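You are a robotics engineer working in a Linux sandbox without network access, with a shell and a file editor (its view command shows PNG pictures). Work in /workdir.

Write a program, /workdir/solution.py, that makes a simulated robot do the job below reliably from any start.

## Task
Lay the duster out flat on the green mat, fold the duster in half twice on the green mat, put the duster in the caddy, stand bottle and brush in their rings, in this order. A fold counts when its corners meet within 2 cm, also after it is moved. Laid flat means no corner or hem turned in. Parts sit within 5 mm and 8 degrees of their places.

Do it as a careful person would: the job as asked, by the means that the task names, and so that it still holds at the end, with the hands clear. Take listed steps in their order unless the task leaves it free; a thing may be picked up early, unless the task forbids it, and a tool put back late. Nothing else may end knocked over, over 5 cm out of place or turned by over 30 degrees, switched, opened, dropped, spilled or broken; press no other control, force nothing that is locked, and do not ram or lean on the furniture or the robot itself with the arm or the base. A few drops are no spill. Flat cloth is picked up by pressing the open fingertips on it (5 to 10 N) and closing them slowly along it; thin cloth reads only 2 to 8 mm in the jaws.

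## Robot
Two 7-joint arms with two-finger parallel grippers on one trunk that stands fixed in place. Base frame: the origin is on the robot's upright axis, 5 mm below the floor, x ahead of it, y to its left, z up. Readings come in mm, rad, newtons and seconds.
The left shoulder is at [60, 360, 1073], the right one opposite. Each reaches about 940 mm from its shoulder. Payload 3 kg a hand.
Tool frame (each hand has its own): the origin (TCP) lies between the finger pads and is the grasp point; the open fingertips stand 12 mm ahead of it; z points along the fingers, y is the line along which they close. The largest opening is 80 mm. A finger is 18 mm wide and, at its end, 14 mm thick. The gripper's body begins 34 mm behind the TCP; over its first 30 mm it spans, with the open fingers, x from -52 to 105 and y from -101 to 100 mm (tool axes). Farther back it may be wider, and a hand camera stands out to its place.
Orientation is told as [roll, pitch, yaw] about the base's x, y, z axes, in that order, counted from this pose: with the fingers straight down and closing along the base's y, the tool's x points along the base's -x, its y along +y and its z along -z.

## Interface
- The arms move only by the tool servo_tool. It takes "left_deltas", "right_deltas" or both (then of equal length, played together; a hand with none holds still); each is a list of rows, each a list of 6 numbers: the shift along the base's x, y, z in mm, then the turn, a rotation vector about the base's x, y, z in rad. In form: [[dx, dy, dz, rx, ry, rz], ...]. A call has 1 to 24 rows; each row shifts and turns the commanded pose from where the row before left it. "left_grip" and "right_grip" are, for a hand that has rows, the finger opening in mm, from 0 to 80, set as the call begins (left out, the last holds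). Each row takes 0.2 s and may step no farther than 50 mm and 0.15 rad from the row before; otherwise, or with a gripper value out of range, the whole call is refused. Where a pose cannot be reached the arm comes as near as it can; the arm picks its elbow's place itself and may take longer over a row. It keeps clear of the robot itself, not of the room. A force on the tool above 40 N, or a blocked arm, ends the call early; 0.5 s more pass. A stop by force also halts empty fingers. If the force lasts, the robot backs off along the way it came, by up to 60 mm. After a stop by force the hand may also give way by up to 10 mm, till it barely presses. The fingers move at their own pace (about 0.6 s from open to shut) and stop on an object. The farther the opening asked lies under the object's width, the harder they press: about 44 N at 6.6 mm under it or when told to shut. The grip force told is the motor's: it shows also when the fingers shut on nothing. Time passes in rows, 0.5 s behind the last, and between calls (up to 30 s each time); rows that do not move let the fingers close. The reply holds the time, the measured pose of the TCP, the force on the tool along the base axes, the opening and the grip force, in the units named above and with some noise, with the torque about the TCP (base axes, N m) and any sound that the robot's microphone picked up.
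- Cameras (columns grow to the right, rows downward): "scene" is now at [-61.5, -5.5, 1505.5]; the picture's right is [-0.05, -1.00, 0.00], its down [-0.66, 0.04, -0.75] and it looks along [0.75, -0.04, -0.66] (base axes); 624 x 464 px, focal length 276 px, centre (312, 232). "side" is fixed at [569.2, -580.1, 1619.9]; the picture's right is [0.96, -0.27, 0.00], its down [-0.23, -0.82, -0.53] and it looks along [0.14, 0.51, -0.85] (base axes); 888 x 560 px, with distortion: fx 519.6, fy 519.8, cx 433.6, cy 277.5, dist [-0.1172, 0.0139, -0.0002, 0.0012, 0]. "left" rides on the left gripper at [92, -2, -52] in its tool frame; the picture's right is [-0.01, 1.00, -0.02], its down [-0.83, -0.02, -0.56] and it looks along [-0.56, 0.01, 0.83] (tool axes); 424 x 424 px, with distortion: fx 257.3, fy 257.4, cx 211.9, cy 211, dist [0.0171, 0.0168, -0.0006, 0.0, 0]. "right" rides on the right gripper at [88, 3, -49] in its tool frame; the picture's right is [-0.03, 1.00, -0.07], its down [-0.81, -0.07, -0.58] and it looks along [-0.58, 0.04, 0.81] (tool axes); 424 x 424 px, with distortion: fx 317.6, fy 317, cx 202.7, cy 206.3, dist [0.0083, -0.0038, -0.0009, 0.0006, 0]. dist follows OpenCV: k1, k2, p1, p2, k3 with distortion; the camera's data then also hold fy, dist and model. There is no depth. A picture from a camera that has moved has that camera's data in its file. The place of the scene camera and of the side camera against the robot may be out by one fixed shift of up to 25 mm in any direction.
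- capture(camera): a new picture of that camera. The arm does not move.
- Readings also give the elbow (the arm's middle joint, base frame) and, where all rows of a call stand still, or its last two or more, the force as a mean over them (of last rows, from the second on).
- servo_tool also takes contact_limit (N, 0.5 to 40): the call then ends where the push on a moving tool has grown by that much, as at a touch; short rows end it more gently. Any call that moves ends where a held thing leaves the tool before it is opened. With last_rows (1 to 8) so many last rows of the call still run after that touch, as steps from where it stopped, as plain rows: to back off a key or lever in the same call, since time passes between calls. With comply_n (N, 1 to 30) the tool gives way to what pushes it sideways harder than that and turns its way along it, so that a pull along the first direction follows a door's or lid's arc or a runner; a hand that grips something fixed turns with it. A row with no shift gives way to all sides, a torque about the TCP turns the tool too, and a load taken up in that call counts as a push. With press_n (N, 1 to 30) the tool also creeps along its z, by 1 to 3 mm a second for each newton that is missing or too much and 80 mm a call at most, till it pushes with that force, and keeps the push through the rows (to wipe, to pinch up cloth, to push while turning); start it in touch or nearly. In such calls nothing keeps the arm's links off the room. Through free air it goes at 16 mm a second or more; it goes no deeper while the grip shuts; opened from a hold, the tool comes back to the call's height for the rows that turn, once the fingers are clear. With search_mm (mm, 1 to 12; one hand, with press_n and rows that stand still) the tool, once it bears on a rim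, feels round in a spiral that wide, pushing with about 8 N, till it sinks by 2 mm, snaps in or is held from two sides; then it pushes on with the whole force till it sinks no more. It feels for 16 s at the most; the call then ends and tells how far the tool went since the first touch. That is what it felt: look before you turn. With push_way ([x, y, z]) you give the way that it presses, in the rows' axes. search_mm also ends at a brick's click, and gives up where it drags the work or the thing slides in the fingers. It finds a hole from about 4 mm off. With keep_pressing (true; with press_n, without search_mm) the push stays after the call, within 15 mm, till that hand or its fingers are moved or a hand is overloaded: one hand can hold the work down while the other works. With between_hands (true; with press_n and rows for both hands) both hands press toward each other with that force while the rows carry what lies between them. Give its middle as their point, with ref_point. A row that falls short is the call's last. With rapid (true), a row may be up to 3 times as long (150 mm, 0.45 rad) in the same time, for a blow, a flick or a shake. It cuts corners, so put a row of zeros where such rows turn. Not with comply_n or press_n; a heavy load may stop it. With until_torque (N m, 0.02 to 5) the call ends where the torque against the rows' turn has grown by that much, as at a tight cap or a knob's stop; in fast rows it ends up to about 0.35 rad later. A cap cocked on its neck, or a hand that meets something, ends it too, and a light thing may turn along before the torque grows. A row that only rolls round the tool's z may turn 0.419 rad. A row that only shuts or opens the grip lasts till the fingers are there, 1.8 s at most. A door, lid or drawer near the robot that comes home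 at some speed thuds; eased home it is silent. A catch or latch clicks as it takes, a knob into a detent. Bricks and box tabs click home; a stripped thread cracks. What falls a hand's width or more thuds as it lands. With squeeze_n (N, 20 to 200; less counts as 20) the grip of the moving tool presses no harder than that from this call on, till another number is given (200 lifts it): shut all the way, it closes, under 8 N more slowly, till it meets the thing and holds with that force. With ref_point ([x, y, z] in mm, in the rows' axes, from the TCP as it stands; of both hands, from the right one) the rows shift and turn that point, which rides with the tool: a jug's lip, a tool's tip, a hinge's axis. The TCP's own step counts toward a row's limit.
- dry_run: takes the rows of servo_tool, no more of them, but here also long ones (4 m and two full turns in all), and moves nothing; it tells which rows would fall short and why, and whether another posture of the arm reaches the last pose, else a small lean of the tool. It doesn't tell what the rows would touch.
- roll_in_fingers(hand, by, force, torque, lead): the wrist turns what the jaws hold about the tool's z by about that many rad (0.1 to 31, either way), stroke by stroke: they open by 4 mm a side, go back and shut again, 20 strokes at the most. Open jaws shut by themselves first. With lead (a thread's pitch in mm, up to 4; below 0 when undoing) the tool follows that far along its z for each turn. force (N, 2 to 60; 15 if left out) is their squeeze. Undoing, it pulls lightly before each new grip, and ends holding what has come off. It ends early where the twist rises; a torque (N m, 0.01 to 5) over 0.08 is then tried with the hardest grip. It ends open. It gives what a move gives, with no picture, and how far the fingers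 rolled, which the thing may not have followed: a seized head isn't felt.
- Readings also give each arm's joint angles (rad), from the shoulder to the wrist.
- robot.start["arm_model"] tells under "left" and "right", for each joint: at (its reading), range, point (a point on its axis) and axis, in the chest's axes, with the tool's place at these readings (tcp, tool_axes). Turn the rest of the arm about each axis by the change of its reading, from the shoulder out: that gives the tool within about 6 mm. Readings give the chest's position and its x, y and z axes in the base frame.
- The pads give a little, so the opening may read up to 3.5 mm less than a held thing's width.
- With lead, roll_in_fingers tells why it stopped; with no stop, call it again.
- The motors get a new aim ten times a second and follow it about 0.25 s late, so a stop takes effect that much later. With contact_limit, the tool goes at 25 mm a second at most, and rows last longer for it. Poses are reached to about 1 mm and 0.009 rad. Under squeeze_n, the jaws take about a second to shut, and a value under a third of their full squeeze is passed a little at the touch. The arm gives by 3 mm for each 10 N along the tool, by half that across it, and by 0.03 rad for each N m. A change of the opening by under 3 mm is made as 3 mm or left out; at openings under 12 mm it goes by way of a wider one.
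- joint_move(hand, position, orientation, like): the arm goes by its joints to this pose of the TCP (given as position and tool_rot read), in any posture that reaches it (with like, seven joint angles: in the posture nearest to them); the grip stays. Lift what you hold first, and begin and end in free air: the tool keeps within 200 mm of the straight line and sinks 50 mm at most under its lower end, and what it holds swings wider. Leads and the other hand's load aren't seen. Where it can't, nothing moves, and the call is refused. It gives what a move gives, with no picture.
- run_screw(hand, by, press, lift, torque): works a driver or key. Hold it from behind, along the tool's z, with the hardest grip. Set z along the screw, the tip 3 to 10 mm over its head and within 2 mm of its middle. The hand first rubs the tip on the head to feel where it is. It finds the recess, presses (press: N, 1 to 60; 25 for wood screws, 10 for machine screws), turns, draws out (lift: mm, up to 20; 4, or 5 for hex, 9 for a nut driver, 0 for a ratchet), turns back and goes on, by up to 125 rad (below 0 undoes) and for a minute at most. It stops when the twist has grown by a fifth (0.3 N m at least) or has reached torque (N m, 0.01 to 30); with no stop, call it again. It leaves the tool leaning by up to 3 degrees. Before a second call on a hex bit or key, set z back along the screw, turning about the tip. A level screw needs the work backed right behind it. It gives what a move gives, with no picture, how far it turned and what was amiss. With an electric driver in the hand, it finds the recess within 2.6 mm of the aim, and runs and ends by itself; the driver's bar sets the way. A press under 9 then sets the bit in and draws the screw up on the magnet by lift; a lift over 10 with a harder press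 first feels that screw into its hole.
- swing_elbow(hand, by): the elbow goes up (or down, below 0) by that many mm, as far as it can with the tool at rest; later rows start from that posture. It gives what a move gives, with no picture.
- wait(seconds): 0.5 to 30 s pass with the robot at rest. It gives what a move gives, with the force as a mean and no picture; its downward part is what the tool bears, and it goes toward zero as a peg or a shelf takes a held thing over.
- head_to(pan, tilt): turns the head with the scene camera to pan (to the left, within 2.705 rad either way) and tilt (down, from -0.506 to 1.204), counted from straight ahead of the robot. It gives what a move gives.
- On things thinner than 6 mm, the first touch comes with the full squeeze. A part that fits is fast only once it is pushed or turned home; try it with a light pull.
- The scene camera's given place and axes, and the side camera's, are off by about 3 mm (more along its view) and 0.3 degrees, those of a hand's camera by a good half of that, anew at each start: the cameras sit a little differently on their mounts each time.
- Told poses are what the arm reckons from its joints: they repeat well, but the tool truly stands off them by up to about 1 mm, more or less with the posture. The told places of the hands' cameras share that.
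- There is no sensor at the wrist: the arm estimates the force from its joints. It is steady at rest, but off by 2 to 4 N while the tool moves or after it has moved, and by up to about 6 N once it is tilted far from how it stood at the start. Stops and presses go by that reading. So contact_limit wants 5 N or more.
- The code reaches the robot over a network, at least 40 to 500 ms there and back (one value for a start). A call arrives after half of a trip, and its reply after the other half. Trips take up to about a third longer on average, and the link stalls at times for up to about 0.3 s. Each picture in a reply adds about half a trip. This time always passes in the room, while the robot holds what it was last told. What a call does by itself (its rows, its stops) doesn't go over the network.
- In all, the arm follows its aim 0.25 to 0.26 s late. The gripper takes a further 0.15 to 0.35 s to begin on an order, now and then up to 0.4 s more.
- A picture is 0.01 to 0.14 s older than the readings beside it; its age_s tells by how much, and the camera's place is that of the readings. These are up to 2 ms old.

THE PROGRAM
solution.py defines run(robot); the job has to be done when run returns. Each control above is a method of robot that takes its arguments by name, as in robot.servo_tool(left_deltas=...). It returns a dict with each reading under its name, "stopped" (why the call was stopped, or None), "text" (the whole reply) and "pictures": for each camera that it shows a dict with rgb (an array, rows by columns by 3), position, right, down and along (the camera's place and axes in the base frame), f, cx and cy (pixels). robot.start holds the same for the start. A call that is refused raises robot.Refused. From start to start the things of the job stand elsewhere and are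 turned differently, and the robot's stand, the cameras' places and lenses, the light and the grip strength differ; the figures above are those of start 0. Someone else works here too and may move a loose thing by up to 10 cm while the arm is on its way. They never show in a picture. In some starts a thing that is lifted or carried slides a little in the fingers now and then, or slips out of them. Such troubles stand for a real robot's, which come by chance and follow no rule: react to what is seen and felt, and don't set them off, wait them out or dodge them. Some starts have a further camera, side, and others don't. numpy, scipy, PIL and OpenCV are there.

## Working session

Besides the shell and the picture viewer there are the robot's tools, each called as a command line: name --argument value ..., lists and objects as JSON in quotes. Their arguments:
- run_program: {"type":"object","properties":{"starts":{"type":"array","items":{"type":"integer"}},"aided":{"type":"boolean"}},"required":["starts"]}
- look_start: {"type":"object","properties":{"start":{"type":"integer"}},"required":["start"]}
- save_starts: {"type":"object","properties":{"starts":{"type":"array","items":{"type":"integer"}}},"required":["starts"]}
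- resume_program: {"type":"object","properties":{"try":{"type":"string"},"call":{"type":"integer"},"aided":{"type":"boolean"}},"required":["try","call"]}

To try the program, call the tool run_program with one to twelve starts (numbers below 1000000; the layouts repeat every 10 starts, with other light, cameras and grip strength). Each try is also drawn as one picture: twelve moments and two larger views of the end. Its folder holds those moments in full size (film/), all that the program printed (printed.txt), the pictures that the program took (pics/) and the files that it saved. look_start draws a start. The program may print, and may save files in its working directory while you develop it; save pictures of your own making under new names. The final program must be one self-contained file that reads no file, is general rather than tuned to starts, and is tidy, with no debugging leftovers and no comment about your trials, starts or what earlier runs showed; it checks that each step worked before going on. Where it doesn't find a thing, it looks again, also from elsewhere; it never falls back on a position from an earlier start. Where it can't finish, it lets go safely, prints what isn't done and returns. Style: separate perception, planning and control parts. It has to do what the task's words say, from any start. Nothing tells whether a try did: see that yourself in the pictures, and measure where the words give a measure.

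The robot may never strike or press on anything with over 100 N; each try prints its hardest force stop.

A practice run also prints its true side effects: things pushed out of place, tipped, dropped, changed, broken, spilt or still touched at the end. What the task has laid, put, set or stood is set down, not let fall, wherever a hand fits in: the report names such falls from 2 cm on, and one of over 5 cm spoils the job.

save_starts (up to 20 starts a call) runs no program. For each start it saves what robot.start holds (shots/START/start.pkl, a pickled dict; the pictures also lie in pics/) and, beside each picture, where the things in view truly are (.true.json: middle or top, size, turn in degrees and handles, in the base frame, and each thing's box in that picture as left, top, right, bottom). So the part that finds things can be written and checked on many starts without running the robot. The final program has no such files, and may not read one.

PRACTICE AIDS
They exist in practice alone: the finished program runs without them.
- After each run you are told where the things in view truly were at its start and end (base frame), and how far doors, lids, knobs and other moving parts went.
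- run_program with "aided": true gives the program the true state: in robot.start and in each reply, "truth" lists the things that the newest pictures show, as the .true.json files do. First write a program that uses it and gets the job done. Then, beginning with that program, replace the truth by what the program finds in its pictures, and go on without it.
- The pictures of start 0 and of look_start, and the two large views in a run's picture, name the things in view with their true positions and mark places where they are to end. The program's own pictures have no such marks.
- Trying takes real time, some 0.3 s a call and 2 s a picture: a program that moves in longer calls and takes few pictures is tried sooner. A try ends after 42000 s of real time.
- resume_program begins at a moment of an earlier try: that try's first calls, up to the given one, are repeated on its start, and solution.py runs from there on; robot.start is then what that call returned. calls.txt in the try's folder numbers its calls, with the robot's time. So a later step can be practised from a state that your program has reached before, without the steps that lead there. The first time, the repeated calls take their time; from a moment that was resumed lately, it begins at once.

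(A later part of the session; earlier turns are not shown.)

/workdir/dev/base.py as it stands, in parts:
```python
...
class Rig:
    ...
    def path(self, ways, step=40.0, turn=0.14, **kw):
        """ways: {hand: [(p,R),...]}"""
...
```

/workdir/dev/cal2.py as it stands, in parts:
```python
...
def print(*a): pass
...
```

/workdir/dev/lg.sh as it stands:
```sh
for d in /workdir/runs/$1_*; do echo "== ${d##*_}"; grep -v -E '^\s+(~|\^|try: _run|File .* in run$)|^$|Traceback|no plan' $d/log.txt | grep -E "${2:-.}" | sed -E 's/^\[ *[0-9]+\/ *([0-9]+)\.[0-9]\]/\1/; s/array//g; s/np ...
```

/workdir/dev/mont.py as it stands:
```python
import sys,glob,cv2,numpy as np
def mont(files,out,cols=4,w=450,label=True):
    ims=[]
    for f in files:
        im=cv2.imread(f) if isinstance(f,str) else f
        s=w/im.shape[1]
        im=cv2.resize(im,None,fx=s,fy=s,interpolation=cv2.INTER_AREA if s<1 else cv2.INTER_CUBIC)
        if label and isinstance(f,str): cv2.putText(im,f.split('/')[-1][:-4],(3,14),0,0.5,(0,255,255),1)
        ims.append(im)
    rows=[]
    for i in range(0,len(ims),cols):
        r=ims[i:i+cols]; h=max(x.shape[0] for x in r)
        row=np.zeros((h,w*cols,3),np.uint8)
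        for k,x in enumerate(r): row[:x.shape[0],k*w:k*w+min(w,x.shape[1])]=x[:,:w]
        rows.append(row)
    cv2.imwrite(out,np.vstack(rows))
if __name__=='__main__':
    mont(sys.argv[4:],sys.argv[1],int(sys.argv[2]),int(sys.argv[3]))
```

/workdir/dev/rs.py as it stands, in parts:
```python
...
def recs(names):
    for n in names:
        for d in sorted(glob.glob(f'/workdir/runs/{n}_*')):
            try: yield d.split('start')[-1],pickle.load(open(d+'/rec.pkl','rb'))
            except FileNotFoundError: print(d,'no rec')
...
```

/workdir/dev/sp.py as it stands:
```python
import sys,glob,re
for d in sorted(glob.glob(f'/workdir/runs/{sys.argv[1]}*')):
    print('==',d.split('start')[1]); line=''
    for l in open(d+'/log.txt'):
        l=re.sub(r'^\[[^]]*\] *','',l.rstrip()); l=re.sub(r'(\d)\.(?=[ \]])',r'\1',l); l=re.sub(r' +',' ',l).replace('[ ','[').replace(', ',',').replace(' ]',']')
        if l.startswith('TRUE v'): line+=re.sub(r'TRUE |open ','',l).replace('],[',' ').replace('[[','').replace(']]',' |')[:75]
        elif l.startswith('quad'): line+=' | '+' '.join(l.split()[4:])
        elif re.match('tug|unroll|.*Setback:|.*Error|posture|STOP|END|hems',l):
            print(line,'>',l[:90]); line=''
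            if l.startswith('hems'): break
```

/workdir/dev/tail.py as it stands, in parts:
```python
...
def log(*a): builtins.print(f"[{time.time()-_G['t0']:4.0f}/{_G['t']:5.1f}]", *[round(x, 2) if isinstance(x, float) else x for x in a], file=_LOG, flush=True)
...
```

run_program --starts '[60,61,62,63,64,65,66,67,68,69]' --aided true

```text
start 60: the program ran to its end; ended at 337 s after 155 calls; force stops 0; side effects: none; picture: runs/036_start60/film.png
truly, at the start (base frame, mm): duster middle [757.0, -393.0, 763.0], its own corners [[747.0, -414.0, 747.0], [868.0, -434.0, 748.0], [732.0, -291.0, 749.0], [609.0, -460.0, 749.0]], 36% lying open; green mat top [772.0, -140.0, 745.0], turned -85.0 degrees; caddy top [666.0, 158.0, 749.0], turned -84.0 degrees; caddy middle [706.0, 162.0, 765.0], turned -84.0 degrees; shelf cleaner bottle middle [794.0, 369.0, 816.0], turned -98.0 degrees; round shelf brush middle [667.0, 312.0, 793.0], turned -75.0 degrees
truly, at the end (base frame, mm): duster middle [760.0, -196.0, 749.0], its own corners [[625.0, -371.0, 748.0], [938.0, -323.0, 748.0], [889.0, -28.0, 750.0], [584.0, -59.0, 750.0]], 95% lying open; green mat top [772.0, -140.0, 745.0], turned -85.0 degrees; caddy top [666.0, 158.0, 749.0], turned -84.0 degrees; caddy middle [706.0, 162.0, 765.0], turned -84.0 degrees; shelf cleaner bottle middle [794.0, 369.0, 816.0], turned -98.0 degrees; round shelf brush middle [667.0, 312.0, 793.0], turned -75.0 degrees
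truly, parts that move: ceiling light switch turns from -7 (shut) to 7 (open) degrees: 7 at the start, 7 to 7 on the way, 7 at the end; shelf light switch turns from -7 (shut) to 7 (open) degrees: 7 at the start, 7 to 7 on the way, 7 at the end

start 61: the program ran to its end; ended at 394 s after 168 calls; force stops 0; side effects: none; picture: runs/036_start61/film.png
truly, at the start (base frame, mm): duster middle [824.0, -272.0, 763.0], its own corners [[815.0, -294.0, 745.0], [937.0, -311.0, 745.0], [765.0, -173.0, 747.0], [689.0, -323.0, 748.0]], 32% lying open; green mat top [754.0, 8.0, 742.0], turned -80.0 degrees; caddy top [721.0, 304.0, 746.0], turned -60.0 degrees; caddy middle [756.0, 324.0, 762.0], turned -60.0 degrees; shelf cleaner bottle middle [732.0, 487.0, 813.0], turned -61.0 degrees; round shelf brush middle [619.0, 444.0, 790.0], turned -88.0 degrees
truly, at the end (base frame, mm): duster middle [718.0, 301.0, 759.0], its own corners [[687.0, 201.0, 758.0], [690.0, 198.0, 749.0], [700.0, 205.0, 766.0], [683.0, 203.0, 764.0]], 25% lying open; green mat top [754.0, 8.0, 742.0], turned -80.0 degrees; caddy top [721.0, 304.0, 746.0], turned -60.0 degrees; caddy middle [756.0, 324.0, 762.0], turned -60.0 degrees; shelf cleaner bottle middle [732.0, 487.0, 813.0], turned -61.0 degrees; round shelf brush middle [619.0, 444.0, 790.0], turned -88.0 degrees; ceiling light switch middle [768.0, -605.0, 1145.0], turned to 7.0 degrees (shut -7.0, open 7.0)
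truly, parts that move: ceiling light switch turns from -7 (shut) to 7 (open) degrees: 7 at the start, 7 to 7 on the way, 7 at the end; shelf light switch turns from -7 (shut) to 7 (open) degrees: 7 at the start, 7 to 7 on the way, 7 at the end

start 62: the program ran to its end; ended at 381 s after 154 calls; force stops 0; side effects: none; picture: runs/036_start62/film.png
truly, at the start (base frame, mm): duster middle [795.0, -375.0, 764.0], its own corners [[777.0, -392.0, 747.0], [872.0, -480.0, 748.0], [825.0, -268.0, 749.0], [646.0, -339.0, 750.0]], 34% lying open; green mat top [766.0, -156.0, 745.0], turned -94.0 degrees; caddy top [714.0, 166.0, 749.0], turned -95.0 degrees; caddy middle [754.0, 163.0, 765.0], turned -95.0 degrees; shelf cleaner bottle middle [860.0, 313.0, 816.0], turned -81.0 degrees; round shelf brush middle [728.0, 339.0, 793.0], turned -88.0 degrees
truly, at the end (base frame, mm): duster middle [702.0, 163.0, 761.0], its own corners [[620.0, 105.0, 759.0], [624.0, 91.0, 752.0], [634.0, 96.0, 770.0], [621.0, 94.0, 766.0]], 25% lying open; green mat top [766.0, -156.0, 745.0], turned -94.0 degrees; caddy top [714.0, 166.0, 749.0], turned -95.0 degrees; caddy middle [754.0, 163.0, 765.0], turned -95.0 degrees; shelf cleaner bottle middle [860.0, 313.0, 816.0], turned -81.0 degrees; round shelf brush middle [728.0, 339.0, 793.0], turned -88.0 degrees

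start 63: the program ran to its end; ended at 414 s after 168 calls; force stops 0; side effects: none; picture: runs/036_start63/film.png
truly, at the start (base frame, mm): duster middle [597.0, -685.0, 766.0], its own corners [[579.0, -695.0, 751.0], [664.0, -781.0, 749.0], [639.0, -544.0, 752.0], [443.0, -654.0, 751.0]], 34% lying open; green mat top [666.0, -400.0, 747.0], turned -98.0 degrees; caddy top [678.0, -126.0, 751.0], turned -76.0 degrees; caddy middle [716.0, -116.0, 767.0], turned -76.0 degrees; shelf cleaner bottle middle [786.0, 93.0, 818.0], turned -71.0 degrees; round shelf brush middle [681.0, 102.0, 795.0], turned -79.0 degrees
truly, at the end (base frame, mm): duster middle [674.0, -140.0, 765.0], its own corners [[607.0, -225.0, 764.0], [617.0, -239.0, 754.0], [619.0, -213.0, 774.0], [615.0, -219.0, 770.0]], 26% lying open; green mat top [666.0, -400.0, 747.0], turned -98.0 degrees; caddy top [678.0, -126.0, 751.0], turned -76.0 degrees; caddy middle [716.0, -116.0, 767.0], turned -76.0 degrees; shelf cleaner bottle middle [786.0, 93.0, 818.0], turned -71.0 degrees; round shelf brush middle [681.0, 102.0, 795.0], turned -79.0 degrees
truly, parts that move: ceiling light switch turns from -7 (shut) to 7 (open) degrees: 7 at the start, 7 to 7 on the way, 7 at the end; shelf light switch turns from -7 (shut) to 7 (open) degrees: 7 at the start, 7 to 7 on the way, 7 at the end

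start 64: the program ran to its end; ended at 336 s after 141 calls; force stops 0; side effects: none; picture: runs/036_start64/film.png
truly, at the start (base frame, mm): duster middle [687.0, -403.0, 756.0], its own corners [[671.0, -418.0, 742.0], [751.0, -511.0, 742.0], [724.0, -240.0, 744.0], [542.0, -360.0, 743.0]], 42% lying open; green mat top [748.0, -194.0, 739.0], turned -96.0 degrees; caddy top [718.0, 86.0, 743.0], turned -72.0 degrees; caddy middle [756.0, 99.0, 759.0], turned -72.0 degrees; shelf cleaner bottle middle [854.0, 301.0, 810.0], turned -112.0 degrees; round shelf brush middle [746.0, 310.0, 787.0], turned -135.0 degrees
truly, at the end (base frame, mm): duster middle [712.0, 75.0, 757.0], its own corners [[653.0, -9.0, 759.0], [672.0, -29.0, 746.0], [666.0, -8.0, 770.0], [657.0, -8.0, 764.0]], 26% lying open; green mat top [748.0, -194.0, 739.0], turned -96.0 degrees; caddy top [718.0, 86.0, 743.0], turned -72.0 degrees; caddy middle [756.0, 99.0, 759.0], turned -72.0 degrees; shelf cleaner bottle middle [854.0, 301.0, 810.0], turned -112.0 degrees; round shelf brush middle [746.0, 310.0, 787.0], turned -135.0 degrees
truly, parts that move: shelf light switch turns from -7 (shut) to 7 (open) degrees: 7 at the start, 7 to 7 on the way, 7 at the end; ceiling light switch turns from -7 (shut) to 7 (open) degrees: 7 at the start, 7 to 7 on the way, 7 at the end

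start 65: the program ran to its end; ended at 397 s after 183 calls; force stops 0; side effects: none; picture: runs/036_start65/film.png
truly, at the start (base frame, mm): duster middle [831.0, -393.0, 756.0], its own corners [[811.0, -406.0, 739.0], [896.0, -488.0, 739.0], [844.0, -273.0, 741.0], [685.0, -360.0, 741.0]], 33% lying open; green mat top [770.0, -208.0, 736.0], turned -89.0 degrees; caddy top [757.0, 81.0, 740.0], turned -79.0 degrees; caddy middle [796.0, 88.0, 756.0], turned -79.0 degrees; shelf cleaner bottle middle [813.0, 277.0, 807.0], turned -110.0 degrees; round shelf brush middle [689.0, 265.0, 784.0], turned -75.0 degrees
truly, at the end (base frame, mm): duster middle [751.0, 72.0, 754.0], its own corners [[684.0, 14.0, 749.0], [687.0, -11.0, 743.0], [702.0, 2.0, 761.0], [692.0, -7.0, 752.0]], 23% lying open; green mat top [770.0, -208.0, 736.0], turned -89.0 degrees; caddy top [757.0, 81.0, 740.0], turned -79.0 degrees; caddy middle [796.0, 88.0, 756.0], turned -79.0 degrees; shelf cleaner bottle middle [813.0, 277.0, 807.0], turned -110.0 degrees; round shelf brush middle [689.0, 265.0, 784.0], turned -75.0 degrees
truly, parts that move: ceiling light switch turns from -7 (shut) to 7 (open) degrees: 7 at the start, 7 to 7 on the way, 7 at the end; shelf light switch turns from -7 (shut) to 7 (open) degrees: 7 at the start, 7 to 7 on the way, 7 at the end

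start 66: the program ran to its end; ended at 169 s after 70 calls; force stops 0; side effects: none; picture: runs/036_start66/film.png
truly, at the start (base frame, mm): duster middle [766.0, -407.0, 751.0], its own corners [[746.0, -419.0, 734.0], [843.0, -494.0, 734.0], [769.0, -278.0, 735.0], [604.0, -402.0, 736.0]], 34% lying open; green mat top [775.0, -153.0, 731.0], turned -90.0 degrees; caddy top [710.0, 172.0, 735.0], turned -90.0 degrees; caddy middle [750.0, 172.0, 751.0], turned -90.0 degrees; shelf cleaner bottle middle [845.0, 346.0, 802.0], turned -115.0 degrees; round shelf brush middle [703.0, 339.0, 779.0], turned -67.0 degrees
truly, at the end (base frame, mm): duster middle [743.0, -184.0, 735.0], its own corners [[595.0, -349.0, 734.0], [909.0, -329.0, 734.0], [884.0, -14.0, 738.0], [581.0, -35.0, 736.0]], 99% lying open; green mat top [775.0, -153.0, 731.0], turned -90.0 degrees; caddy top [710.0, 172.0, 735.0], turned -90.0 degrees; caddy middle [750.0, 172.0, 751.0], turned -90.0 degrees; shelf cleaner bottle middle [845.0, 346.0, 802.0], turned -115.0 degrees; round shelf brush middle [703.0, 339.0, 779.0], turned -67.0 degrees
truly, parts that move: shelf light switch turns from -7 (shut) to 7 (open) degrees: 7 at the start, 7 to 7 on the way, 7 at the end; ceiling light switch turns from -7 (shut) to 7 (open) degrees: 7 at the start, 7 to 7 on the way, 7 at the end

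start 67: the program ran to its end; ended at 397 s after 167 calls; force stops 0; side effects: none; picture: runs/036_start67/film.png
truly, at the start (base frame, mm): duster middle [817.0, -388.0, 759.0], its own corners [[807.0, -412.0, 742.0], [927.0, -447.0, 742.0], [790.0, -278.0, 744.0], [664.0, -430.0, 744.0]], 35% lying open; green mat top [762.0, -110.0, 740.0], turned -84.0 degrees; caddy top [655.0, 175.0, 743.0], turned -81.0 degrees; caddy middle [694.0, 181.0, 759.0], turned -81.0 degrees; shelf cleaner bottle middle [783.0, 353.0, 810.0], turned -99.0 degrees; round shelf brush middle [634.0, 378.0, 787.0], turned -112.0 degrees
truly, at the end (base frame, mm): duster middle [645.0, 174.0, 757.0], its own corners [[573.0, 102.0, 757.0], [582.0, 78.0, 746.0], [590.0, 92.0, 764.0], [581.0, 96.0, 762.0]], 26% lying open; green mat top [762.0, -110.0, 740.0], turned -84.0 degrees; caddy top [655.0, 175.0, 743.0], turned -81.0 degrees; caddy middle [694.0, 181.0, 759.0], turned -81.0 degrees; shelf cleaner bottle middle [783.0, 353.0, 810.0], turned -99.0 degrees; round shelf brush middle [634.0, 378.0, 787.0], turned -112.0 degrees

start 68: the program ran to its end; ended at 355 s after 164 calls; force stops 0; side effects: none; picture: runs/036_start68/film.png
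truly, at the start (base frame, mm): duster middle [813.0, -329.0, 762.0], its own corners [[803.0, -354.0, 745.0], [920.0, -368.0, 745.0], [783.0, -220.0, 746.0], [662.0, -387.0, 747.0]], 35% lying open; green mat top [752.0, -72.0, 742.0], turned -85.0 degrees; caddy top [723.0, 235.0, 746.0], turned -83.0 degrees; caddy middle [763.0, 240.0, 762.0], turned -83.0 degrees; shelf cleaner bottle middle [771.0, 434.0, 813.0], turned -61.0 degrees; round shelf brush middle [642.0, 387.0, 790.0], turned -78.0 degrees; shelf light switch middle [682.0, -686.0, 1145.0], turned to 7.0 degrees (shut -7.0, open 7.0); ceiling light switch middle [709.0, -684.0, 1145.0], turned to 7.0 degrees (shut -7.0, open 7.0)
truly, at the end (base frame, mm): duster middle [718.0, 234.0, 760.0], its own corners [[649.0, 154.0, 762.0], [648.0, 145.0, 749.0], [664.0, 154.0, 768.0], [649.0, 158.0, 769.0]], 26% lying open; green mat top [752.0, -72.0, 742.0], turned -85.0 degrees; caddy top [723.0, 235.0, 746.0], turned -83.0 degrees; caddy middle [763.0, 240.0, 762.0], turned -83.0 degrees; shelf cleaner bottle middle [771.0, 434.0, 813.0], turned -61.0 degrees; round shelf brush middle [642.0, 387.0, 790.0], turned -78.0 degrees; shelf light switch middle [682.0, -686.0, 1145.0], turned to 7.0 degrees (shut -7.0, open 7.0); ceiling light switch middle [709.0, -684.0, 1145.0], turned to 7.0 degrees (shut -7.0, open 7.0)
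truly, parts that move: shelf light switch turns from -7 (shut) to 7 (open) degrees: 7 at the start, 7 to 7 on the way, 7 at the end; ceiling light switch turns from -7 (shut) to 7 (open) degrees: 7 at the start, 7 to 7 on the way, 7 at the end

start 69: the program ran to its end; ended at 320 s after 150 calls; force stops 0; side effects: none; picture: runs/036_start69/film.png
truly, at the start (base frame, mm): duster middle [689.0, -484.0, 767.0], its own corners [[679.0, -503.0, 752.0], [801.0, -534.0, 752.0], [644.0, -389.0, 752.0], [541.0, -527.0, 754.0]], 34% lying open; green mat top [719.0, -251.0, 749.0], turned -100.0 degrees; caddy top [740.0, 66.0, 753.0], turned -107.0 degrees; caddy middle [778.0, 54.0, 769.0], turned -107.0 degrees; shelf cleaner bottle middle [866.0, 223.0, 820.0], turned -104.0 degrees; round shelf brush middle [769.0, 231.0, 797.0], turned -86.0 degrees
truly, at the end (base frame, mm): duster middle [730.0, 62.0, 765.0], its own corners [[639.0, 18.0, 762.0], [639.0, 4.0, 756.0], [658.0, 17.0, 777.0], [641.0, 15.0, 770.0]], 24% lying open; green mat top [719.0, -251.0, 749.0], turned -100.0 degrees; caddy top [740.0, 66.0, 753.0], turned -107.0 degrees; caddy middle [778.0, 54.0, 769.0], turned -107.0 degrees; shelf cleaner bottle middle [866.0, 223.0, 820.0], turned -104.0 degrees; round shelf brush middle [769.0, 231.0, 797.0], turned -86.0 degrees; shelf light switch middle [492.0, -826.0, 1152.0], turned to 7.0 degrees (shut -7.0, open 7.0); ceiling light switch middle [519.0, -830.0, 1152.0], turned to 7.0 degrees (shut -7.0, open 7.0)
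truly, parts that move: shelf light switch turns from -7 (shut) to 7 (open) degrees: 7 at the start, 7 to 7 on the way, 7 at the end; ceiling light switch turns from -7 (shut) to 7 (open) degrees: 7 at the start, 7 to 7 on the way, 7 at the end
```

```bash
cd /workdir && python dev/rs.py 036; sh dev/lg.sh 036 'STOP|Error|Setback' 160 | grep -B1 -v ==
```

```text
fold1
60 -
61 r z28 d1.9 s-0.2 hem-27 miss -11,+6 l18 t-x 26 gap +1,-0,+17 | l z28 d1.9 s+0.0 hem-24 miss -4,-2 l11 t-x 22 gap -5,+2,+5
62 r z28 d1.9 s-0.2 hem-28 miss -7,+6 l14 t-x 24 gap +0,-1,+17 | l z28 d1.5 s+0.0 hem-25 miss -6,-4 l16 t-x 31 gap +6,-4,+11
63 r z29 d1.9 s+0.2 hem-24 miss -2,+7 l10 t-x 24 gap -2,-2,+15 | l z46 d1.3 s-0.2 hem-22 miss -3,+3 l12 t-x 40 gap +2,-7,+8
64 r z29 d1.9 s-0.2 hem-25 miss +1,+11 l10 t-x 19 gap -7,-4,+23 | l z29 d1.3 s-0.0 hem-22 miss -3,+4 l12 t-x 23 gap +2,-8,+10
65 r z28 d1.9 s+0.4 hem-26 miss -4,+3 l5 t-x 17 gap -16,-4,+11 | l z28 d1.3 s+0.0 hem-23 miss -4,-4 l9 t-x 26 gap +6,-3,+5
66 -
67 r z29 d1.9 s+0.4 hem-23 miss -5,-1 l11 t-x 20 gap -11,-6,+17 | l z28 d1.7 s+0.0 hem-22 miss -9,-4 l10 t-x 26 gap -4,-6,+8
68 r z28 d1.9 s-0.2 hem-26 miss -2,+9 l13 t-x 25 gap +2,+6,+18 | l z27 d1.7 s+0.0 hem-21 miss +0,+2 l7 t-x 25 gap -3,+1,+7
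69 r z28 d1.9 s-0.2 hem-25 miss -2,+4 l12 t-x 24 gap +2,-2,+7 | l z28 d1.3 s+0.0 hem-22 miss +1,-4 l8 t-x 27 gap +9,-0,+8
mean [-3.8 -1.6 15.6  1.8 -3.   7.8] sd [6.3 3.3 4.5 4.8 3.4 2. ]
fold2
60 -
61 r z42 d1.7 s-0.2 w5.1 err-3 yaw-0.03 miss +10,-12 held +30,+46,+6 +22,+58,+4 t-x +49,+49 | +1,+2 +11,-1 -6,+7 =18/18
62 r z43 d1.9 s-0.2 w4.9 err-3 yaw-0.04 miss +10,-12 held +21,+58,-8 -17,+51,+15 t-x +28,+62 | +3,+0 +1,+10 -5,+3 =10/18
63 r z41 d1.9 s-0.2 w5.0 err+0 yaw-0.01 miss +2,+3 held +10,+58,+2 -4,+50,+18 t-x +20,+59 | +4,-2 -8,+4 -6,-1 =14/20
64 r z42 d1.9 s-0.2 w4.9 err-3 yaw+0.00 miss +1,+5 held +9,+56,+4 +4,+56,+14 t-x +22,+58 | +5,-4 -2,+5 -1,+4 =12/22
65 r z42 d1.9 s-0.4 w5.0 err-2 yaw-0.04 miss +10,+1 held +13,+58,-9 -20,+51,+9 t-x +19,+60 | +3,-16 -3,+4 -6,-2 =21/21
66 -
67 r z41 d1.9 s-0.2 w4.9 err+2 yaw-0.01 miss +0,+6 held +16,+52,+2 +10,+57,+10 t-x +28,+54 | +6,-11 -1,+6 -5,+9 =23/24
68 r z42 d1.7 s-0.2 w4.8 err-4 yaw-0.01 miss +13,-8 held +30,+46,+1 +24,+53,-5 t-x +44,+51 | -5,+2 -0,+4 -16,+8 =18/25
69 r z40 d1.9 s-0.2 w4.8 err+1 yaw-0.04 miss +13,-11 held +19,+55,-9 -15,+45,+9 t-x +26,+57 | +2,+1 -2,+5 -6,-5 =10/21
mean [ 2.5 -3.5 -0.5  4.7 -6.5  3.1] sd [3.3 6.2 4.9 2.8 3.9 4.8]
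stow
60 -
61 l z58 d1.0 s+0.0 w9.3 edge +2,+5 +10,+5 -8,+12 =20/27 | bay +1,-4 +4,-8 -12,-1 =17/21 off -4,-1 -0.02
62 l z60 d1.0 s-0.0 w9.5 edge +6,+4 +2,+15 -7,+11 =15/27 | bay +5,-14 +3,-3 -10,-6 =17/21 off -12,-4 -0.01
63 r z60 d1.1 s+0.2 w9.9 edge +8,+3 -5,+11 -6,+8 =16/32 | bay +8,-15 -1,-20 -6,-25 =26/33 off -7,-13 -0.10
64 l z59 d1.1 s-0.0 w9.7 edge +10,+3 +3,+12 -0,+14 =15/34 | bay +13,-24 +9,-24 +0,-22 =28/32 off -9,-9 -0.05
65 l z60 d1.0 s+0.0 w10.1 edge +6,-11 -1,+11 -7,+7 =23/31 | bay +1,-25 -5,-4 -16,-12 =25/27 off -8,-8 -0.10
66 -
67 l z60 d1.1 s-0.0 w8.3 edge +8,-9 +0,+8 -7,+14 =27/28 | bay +6,-25 -1,-18 -10,-13 =26/28 off -10,+1 -0.04
68 l z61 d1.1 s+0.0 w9.2 edge -3,+4 -1,+8 -18,+12 =22/32 | bay -2,-9 -2,-13 -17,-7 =18/26 off -5,-0 -0.04
69 l z60 d1.1 s-0.0 w9.6 edge +5,+5 +0,+12 -7,+6 =12/35 | bay +4,-13 +1,-11 -15,-18 =23/31 off -8,-7 +0.01
mean [  4.4 -16.3   0.8 -12.5 -10.7 -12.9] sd [4.3 7.4 4.1 7.3 5.3 7.7]
change [  1.9 -12.8   1.3 -17.2  -4.2 -16. ] sd [2.7 3.9 5.2 7.5 3.9 6.7]
== start60
 raise Setback("not aligned")
<run_path>.Setback: not aligned
--
== start66
 raise Setback("no corner of the duster can be drawn any farther")
<run_path>.Setback: no corner of the duster can be drawn any farther
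```

```bash
cd /workdir && cat > tmp/t.py <<'E'
import sys; sys.path.insert(0,'/workdir/dev'); from rs import *
for s,r in recs(sys.argv[1:]):
    if 'bay' not in r: continue
    h=r['release4']['hands'][0]; o=[]
    for k in ('scoop4','release4'):
        p,A=r[k]['pose'][h]; n=A[:,1]*np.sign(A[2,1]); lat=np.cross([0,0,1],n); lat/=np.linalg.norm(lat); up=np.cross(n,lat)
        o.append(' '.join(I((r[k]['C'][i]-p)@np.c_[up,lat]) for i in (1,0,3,2)))
    up[2]=0; up/=np.linalg.norm(up); o.append(' '.join(I((r['bay']['C'][i]-p)@np.c_[up,lat]) for i in (1,0,3,2)))
    print(s,' | '.join(o),r['fold2']['call'],r['edge4']['call'],r['scoop4']['call'],r['release4']['call'])
E
python tmp/t.py 036; python dev/mont.py tmp/m.png 4 400 $(for s in 61 64 65 67; do ls runs/036_start$s/v*.png | tail -2 | head -1; done; for s in 61 64 65 67; do ls runs/036_start$s/v*.png | tail -1; done); python dev/sp.py 036 | grep -E "^(== )?6[06]" | cut -c1-900
```

```text
61 +9,+3 +17,-0 +24,+6 +25,-14 | +10,+2 +17,-1 +22,+9 +26,-12 | +52,+3 +50,+7 +49,+11 +43,-5 129 147 159 164
62 +13,+11 +20,+13 +29,+5 +26,-1 | +13,+11 +20,+14 +27,+5 +25,-1 | +58,-2 +53,+11 +59,+2 +48,-5 123 132 145 150
63 +7,+8 +23,+12 +25,-3 +25,-1 | +8,+8 +22,+13 +24,-1 +24,-1 | +69,-6 +63,+10 +53,+6 +46,+6 128 145 158 163
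64 +3,+9 +23,+14 +29,+3 +29,-1 | +2,+10 +21,+18 +29,+5 +29,+1 | +65,-12 +56,+14 +53,+11 +49,+3 103 120 132 137
65 +3,+8 +12,+20 +25,+2 +18,+0 | +4,+8 +10,+23 +26,+4 +18,+1 | +59,+6 +41,+22 +53,+4 +40,+1 145 162 174 179
67 +15,+10 +15,+22 +25,+3 +29,-6 | +14,+9 +11,+25 +23,+5 +29,-6 | +63,-1 +49,+20 +49,+10 +47,+0 129 146 158 163
68 +16,+10 +20,+6 +26,+4 +26,-11 | +16,+11 +20,+7 +25,+5 +28,-10 | +62,+4 +54,+8 +51,+11 +45,-3 126 143 155 160
69 +4,+3 +21,+3 +25,-6 +16,-9 | +6,+1 +23,+4 +24,-6 +16,-8 | +61,-10 +54,+2 +54,-2 +38,-8 120 129 141 146
== 60
== 66
```

View /workdir/tmp/m.png

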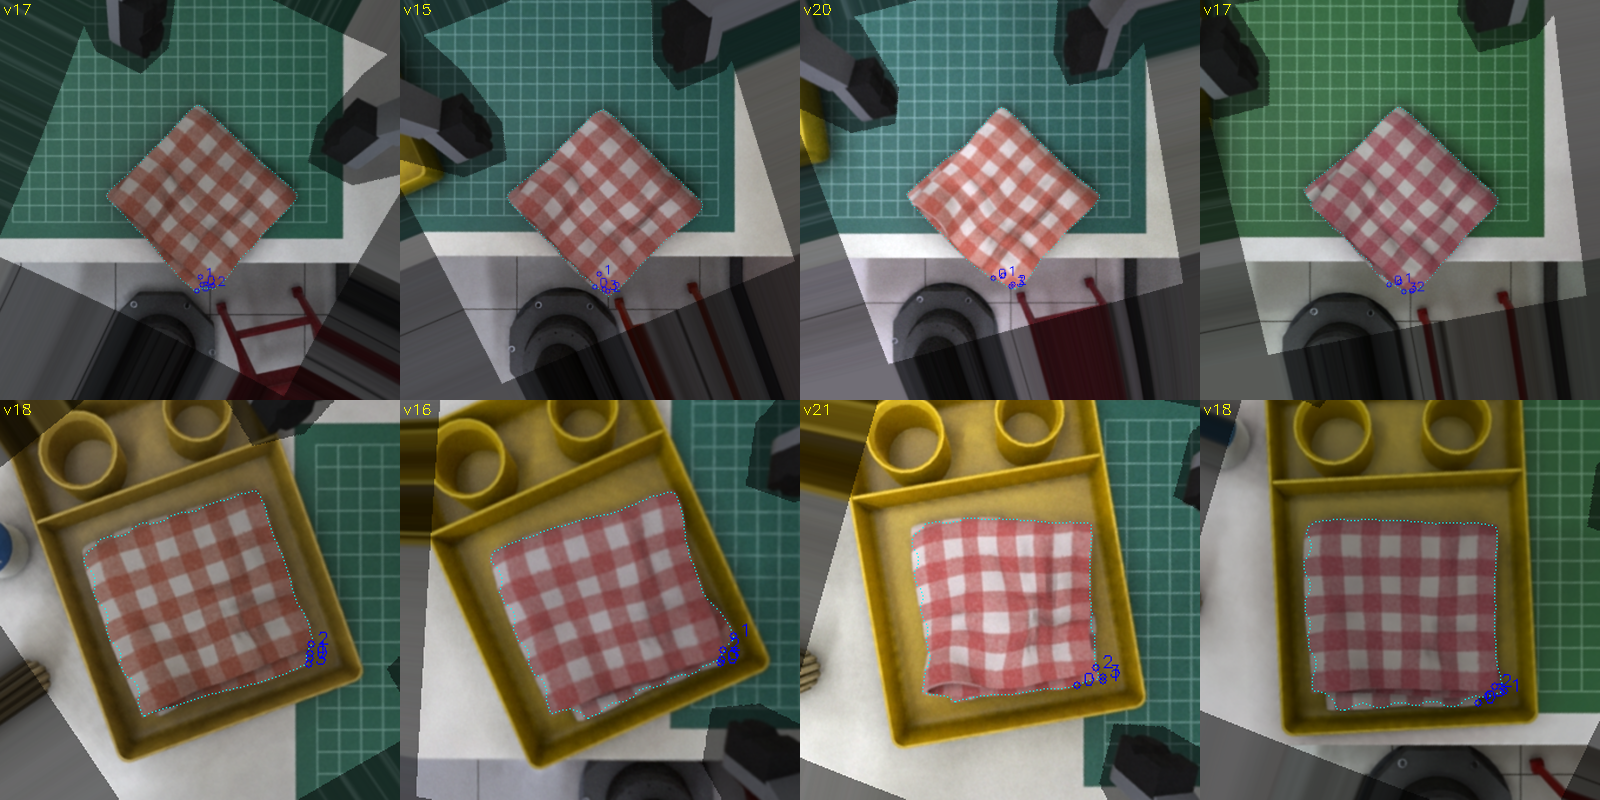

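```bash
cd /workdir && for s in 60 66; do grep -E "TRUE|quad|tug" runs/036_start$s/log.txt | sed -E 's/^\[[^]]*\] *//; s/ +/ /g; s/, /,/g' | tail -12 | cut -c1-130; done; python dev/mont.py tmp/m.png 4 400 runs/036_start60/v0[4689].png runs/036_start60/v1[26].png $(ls runs/036_start66/v*.png | tail -2)
```

```text
TRUE v13 [[-173,-217,3],[122,-205,3],[125,100,5],[-184,95,5]] open 0.93 top 24
quad [-26.7 -54.6] 0.01 [318. 317. 285. 322.] [5. 8. 3. 7.] 19 0.95
tug right [ 99. -196.] [ 125. -193.] 0.6
TRUE v14 [[-145,-233,3],[165,-188,3],[124,102,5],[-181,80,5]] open 0.93 top 24
quad [-18.6 -59.5] 0.07 [315. 318. 282. 321.] [ 5. 9. 2. 11.] 23 0.94
tug right [-136. -216.] [-153. -205.] 0.0
TRUE v15 [[-162,-219,3],[154,-196,3],[124,102,5],[-181,80,5]] open 0.92 top 23
quad [-21.5 -58. ] 0.04 [310. 324. 291. 309.] [ 4. 8. 5. 11.] 26 0.94
tug right [-166. 75.] [-165. 92.] 0.0
TRUE v16 [[-165,-219,3],[152,-196,3],[124,102,5],[-178,96,5]] open 0.94 top 23
quad [-22.8 -54.8] 0.02 [308. 317. 296. 321.] [ 2. 4. 6. 13.] 24 0.96
tug right [-165. 88.] [-171. 92.] 0.0
quad [-21.6 -47. ] 0.21 [308. 311. 288. 310.] [ 0. 8. 3. 13.] 21 0.92
tug right [-183. 57.] [-189. 92.] 0.0
TRUE v5 [[-169,-208,2],[139,-167,2],[107,140,6],[-200,105,4]] open 0.98 top 12
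quad [-29.7 -32.2] 0.13 [316. 310. 314. 312.] [1. 1. 4. 7.] 7 0.97
tug right [ 124. -153.] [ 126. -169.] 0.4
TRUE v6 [[-169,-208,2],[141,-176,2],[109,138,6],[-200,105,4]] open 0.99 top 12
quad [-29.2 -34.6] 0.11 [319. 320. 312. 311.] [1. 2. 2. 5.] 6 0.98
tug right [-189. 90.] [-183. 104.] 0.0
TRUE v7 [[-179,-197,2],[135,-177,2],[110,138,6],[-193,117,4]] open 0.99 top 15
quad [-30.7 -29.8] 0.08 [313. 319. 317. 312.] [0. 3. 4. 6.] 8 0.98
 self.tug(self.planner.next_tug(corners,targets))
 File "solution.py",line 841,in next_tug
```

View /workdir/tmp/m.png

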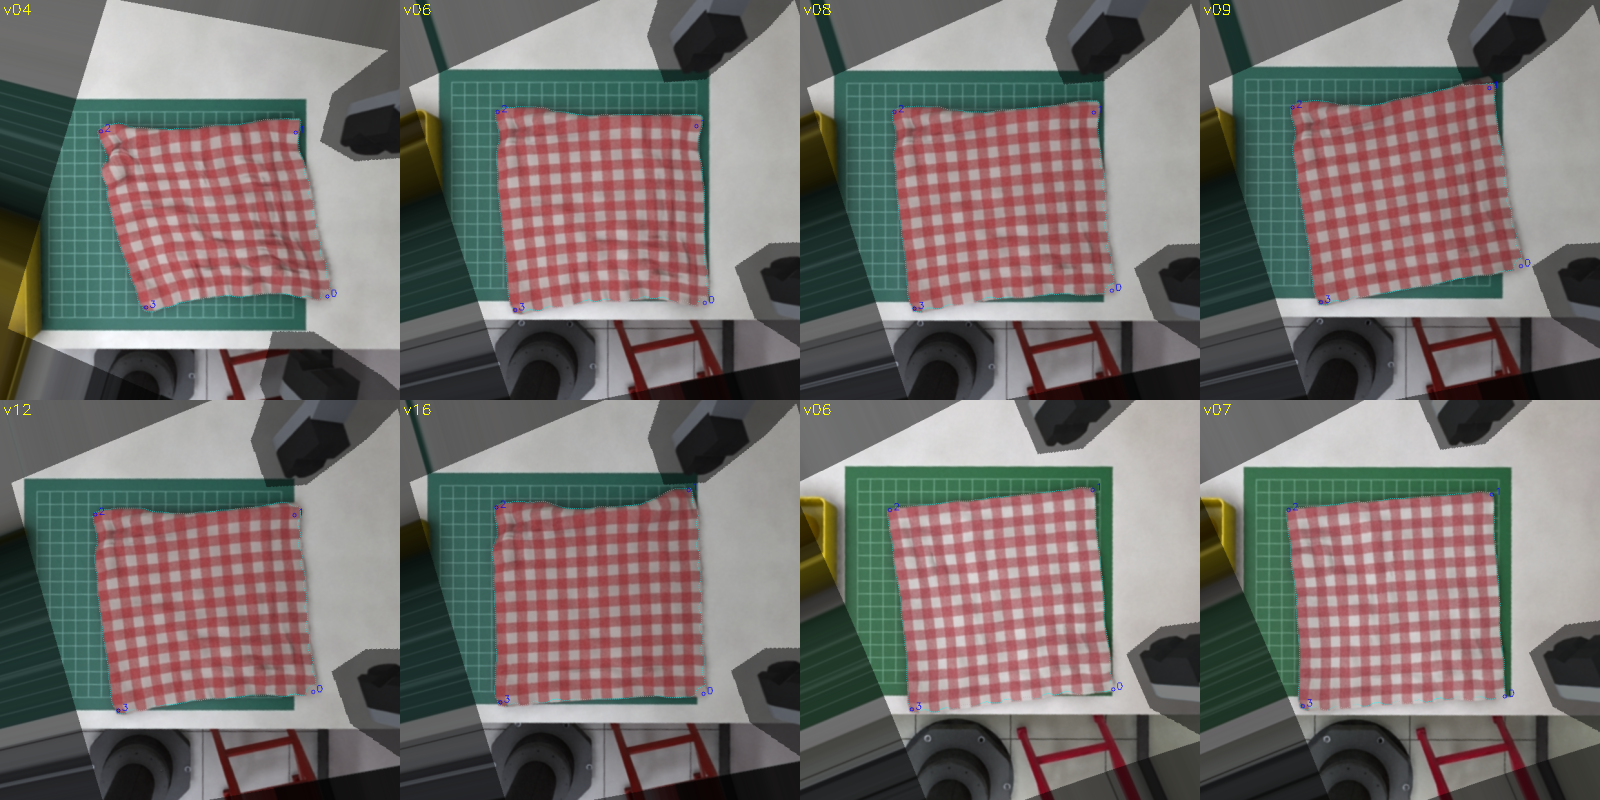

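```bash
cd /workdir && cat > tmp/t.py <<'E'
import sys,re; sys.path.insert(0,'/workdir/dev'); from rs import *
for s,r in recs(sys.argv[1:]):
    if 'fold1' not in r: continue
    L=[l.split('] ',1)[1] for l in open(glob.glob(f'/workdir/runs/{sys.argv[1]}_start{s}/log.txt')[0]) if '] corner' in l]; o=[]
    for l,n,f,h in zip(L,(0,3),(1,2),('right','left')):
        v=[float(x) for x in re.findall(r'-?\d+\.?\d*',l)]; C=r['miss1']['C']; p=r['release1']['pose'][h][0]
        o.append(f"cam{'L' if r['miss1']['pose'][h][1][1,0]>0 else 'R'} seen-true {I(np.array(v[2:4])-C[f,:2])} z{C[f,2]:.0f} moved {I(r['fold1']['C'][f]-C[f])} held {I(r['release1']['C'][n]-p)} land {I(r['fold1']['C'][n]-p)}")
    print(s,' | '.join(o), I(r['miss2']['C'][0]-r['miss2']['C'][1]))
E
python tmp/t.py 036;  python dev/mont.py tmp/m.png 4 400 $(for s in 65 67 64 61; do ls runs/036_start$s/c*.png | head -1; done; for s in 65 67 64 61; do n=$(ls runs/036_start$s/c*.png | head -2 | tail -1 | sed 's/.*c\([0-9]*\).png/\1/'); echo runs/036_start$s/v$(printf %02d $((10#$n+1))).png; done)
```

```text
61 camR seen-true +4,-1 z2 moved +2,-0,+0 held +6,-21,+18 land +26,-20,-9 | camL seen-true +1,-2 z6 moved +3,-2,+1 held +4,+33,+11 land +22,+34,-15 -1,+2,+16
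62 camR seen-true +4,+0 z3 moved +1,-1,+0 held +3,-22,+14 land +24,-22,-8 | camL seen-true +1,-0 z7 moved -0,+1,-2 held +2,+27,+16 land +31,+28,-12 +1,+0,+17
63 camL seen-true +3,-2 z3 moved +2,+0,+0 held +3,-25,+10 land +24,-23,-11 | camL seen-true +6,-4 z6 moved +0,-1,+1 held -0,+29,+12 land +40,+29,-31 +1,-3,+15
64 camR seen-true +6,-1 z3 moved +8,-0,+0 held +4,-26,+10 land +19,-25,-3 | camL seen-true +3,-1 z6 moved -1,+2,+0 held +0,+25,+12 land +23,+29,-13 +3,-6,+23
65 camL seen-true -2,-2 z2 moved +5,+2,+0 held +1,-21,+5 land +17,-20,-14 | camL seen-true +0,+1 z4 moved -5,+1,+1 held +2,+27,+9 land +26,+28,-17 +3,-15,+11
67 camL seen-true +1,-4 z2 moved +6,-1,+0 held +3,-25,+11 land +20,-26,-9 | camL seen-true -1,+0 z8 moved +3,-1,-1 held +5,+26,+10 land +26,+26,-12 +5,-11,+17
68 camR seen-true +4,+2 z3 moved +3,+1,+0 held +5,-20,+13 land +25,-16,-7 | camL seen-true +4,-0 z7 moved +7,+0,+0 held +5,+34,+7 land +25,+33,-14 -7,+2,+18
69 camR seen-true +3,+1 z3 moved +0,-1,+0 held +4,-22,+12 land +24,-24,-18 | camL seen-true +3,+0 z4 moved -3,-2,+1 held +1,+28,+8 land +27,+28,-16 +2,+2,+7
```

View /workdir/tmp/m.png

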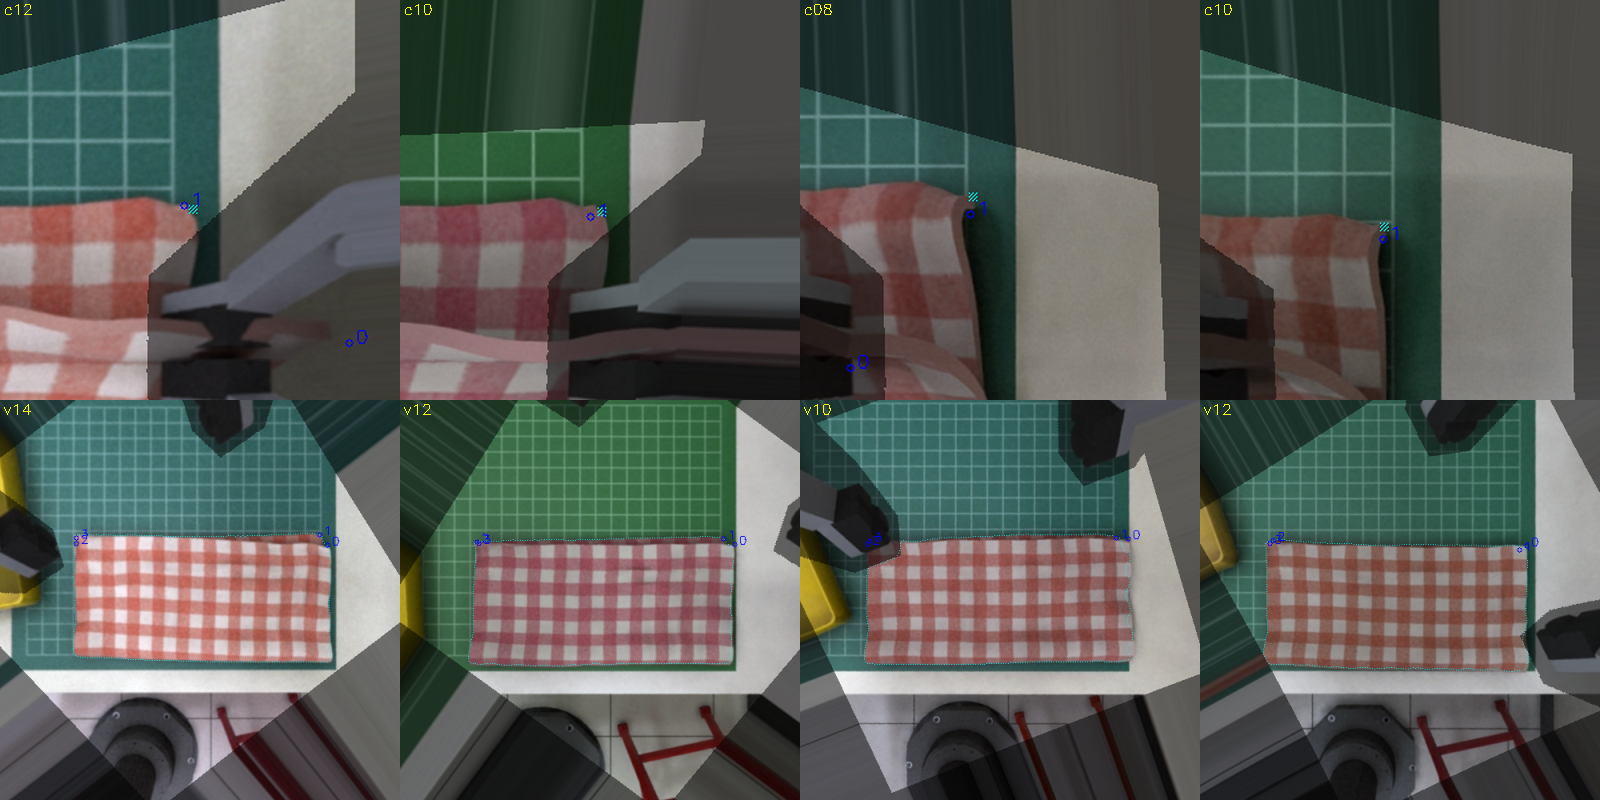

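```bash
cd /workdir && cat > tmp/t.py <<'E'
import sys,re; sys.path.insert(0,'/workdir/dev'); from rs import *
for s,r in recs(sys.argv[1:]):
    if 'fold2' not in r: continue
    l=[l.split('] ',1)[1] for l in open(glob.glob(f'/workdir/runs/{sys.argv[1]}_start{s}/log.txt')[0]) if '] far corner' in l][0]
    v=[float(x) for x in re.findall(r'-?\d+\.?\d*',l)]; C=r['miss2']['C']; p=r['release2']['pose']['right'][0]; q=r['scoop2']['pose']['right'][0]
    print(s,'edge',*[I(r['edge2']['C'][i]) for i in (1,3,2)],'grip y',I(q[1]),f"| seen-true {I(np.array(v[2:4])-C[1,:2])} c1 {I(C[1,:2])} moved {I(r['release2']['C'][1]-C[1])} {I(r['fold2']['C'][1]-C[1])} tcp-c1 {I(p-r['fold2']['C'][1])}", 'sides',I(np.linalg.norm(r['fold2']['corners']-np.roll(r['fold2']['corners'],-1,0),axis=1)))
E
python tmp/t.py 036;  python dev/mont.py tmp/m.png 4 330 $(for s in 61 62 63 64 65 67 68 69; do n=$(ls runs/036_start$s/c*.png | tail -1 | sed 's/.*c\([0-9]*\).png/\1/'); echo runs/036_start$s/v$(printf %02d $((10#$n+1))).png; done)
```

```text
61 edge +76,+32,+2 -237,+40,+9 -234,+48,+2 grip y -16 | seen-true +0,+3 c1 +0,+37 moved +18,-4,+0 +18,-4,+0 tcp-c1 -38,-51,+40 sides +167,+165,+155,+157
62 edge +75,+31,+3 -229,+54,+12 -231,+48,+3 grip y -12 | seen-true +3,+5 c1 -2,+41 moved +9,-1,+0 +9,-1,+0 tcp-c1 -27,-52,+40 sides +162,+161,+164,+156
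63 edge +79,+29,+3 -233,+34,+13 -238,+33,-8 grip y -24 | seen-true -1,+1 c1 -6,+45 moved +0,+0,+0 +0,+0,+0 tcp-c1 -28,-55,+38 sides +162,+153,+154,+167
64 edge +72,+25,+3 -235,+25,+13 -236,+26,-15 grip y -31 | seen-true +4,+6 c1 -12,+35 moved +1,+0,+0 +1,+2,+0 tcp-c1 -24,-53,+40 sides +162,+146,+163,+179
65 edge +76,+44,+2 -222,+55,+10 -225,+50,-2 grip y -10 | seen-true +0,+3 c1 +3,+55 moved +3,+1,+0 +3,+1,+0 tcp-c1 -22,-56,+40 sides +155,+156,+154,+153
67 edge +74,+41,+2 -232,+35,+12 -238,+39,+2 grip y -19 | seen-true -0,+10 c1 -7,+42 moved +1,+1,+0 +1,+1,+0 tcp-c1 -29,-48,+39 sides +159,+168,+161,+162
68 edge +84,+38,+3 -228,+44,+13 -226,+48,+6 grip y -13 | seen-true -1,+5 c1 +7,+43 moved +25,-5,+0 +25,-5,+0 tcp-c1 -43,-47,+39 sides +163,+167,+160,+162
69 edge +79,+35,+3 -224,+53,+7 -224,+45,-3 grip y -8 | seen-true +1,+4 c1 +4,+46 moved +8,-2,+0 +9,-1,+0 tcp-c1 -28,-52,+37 sides +159,+157,+158,+149
```

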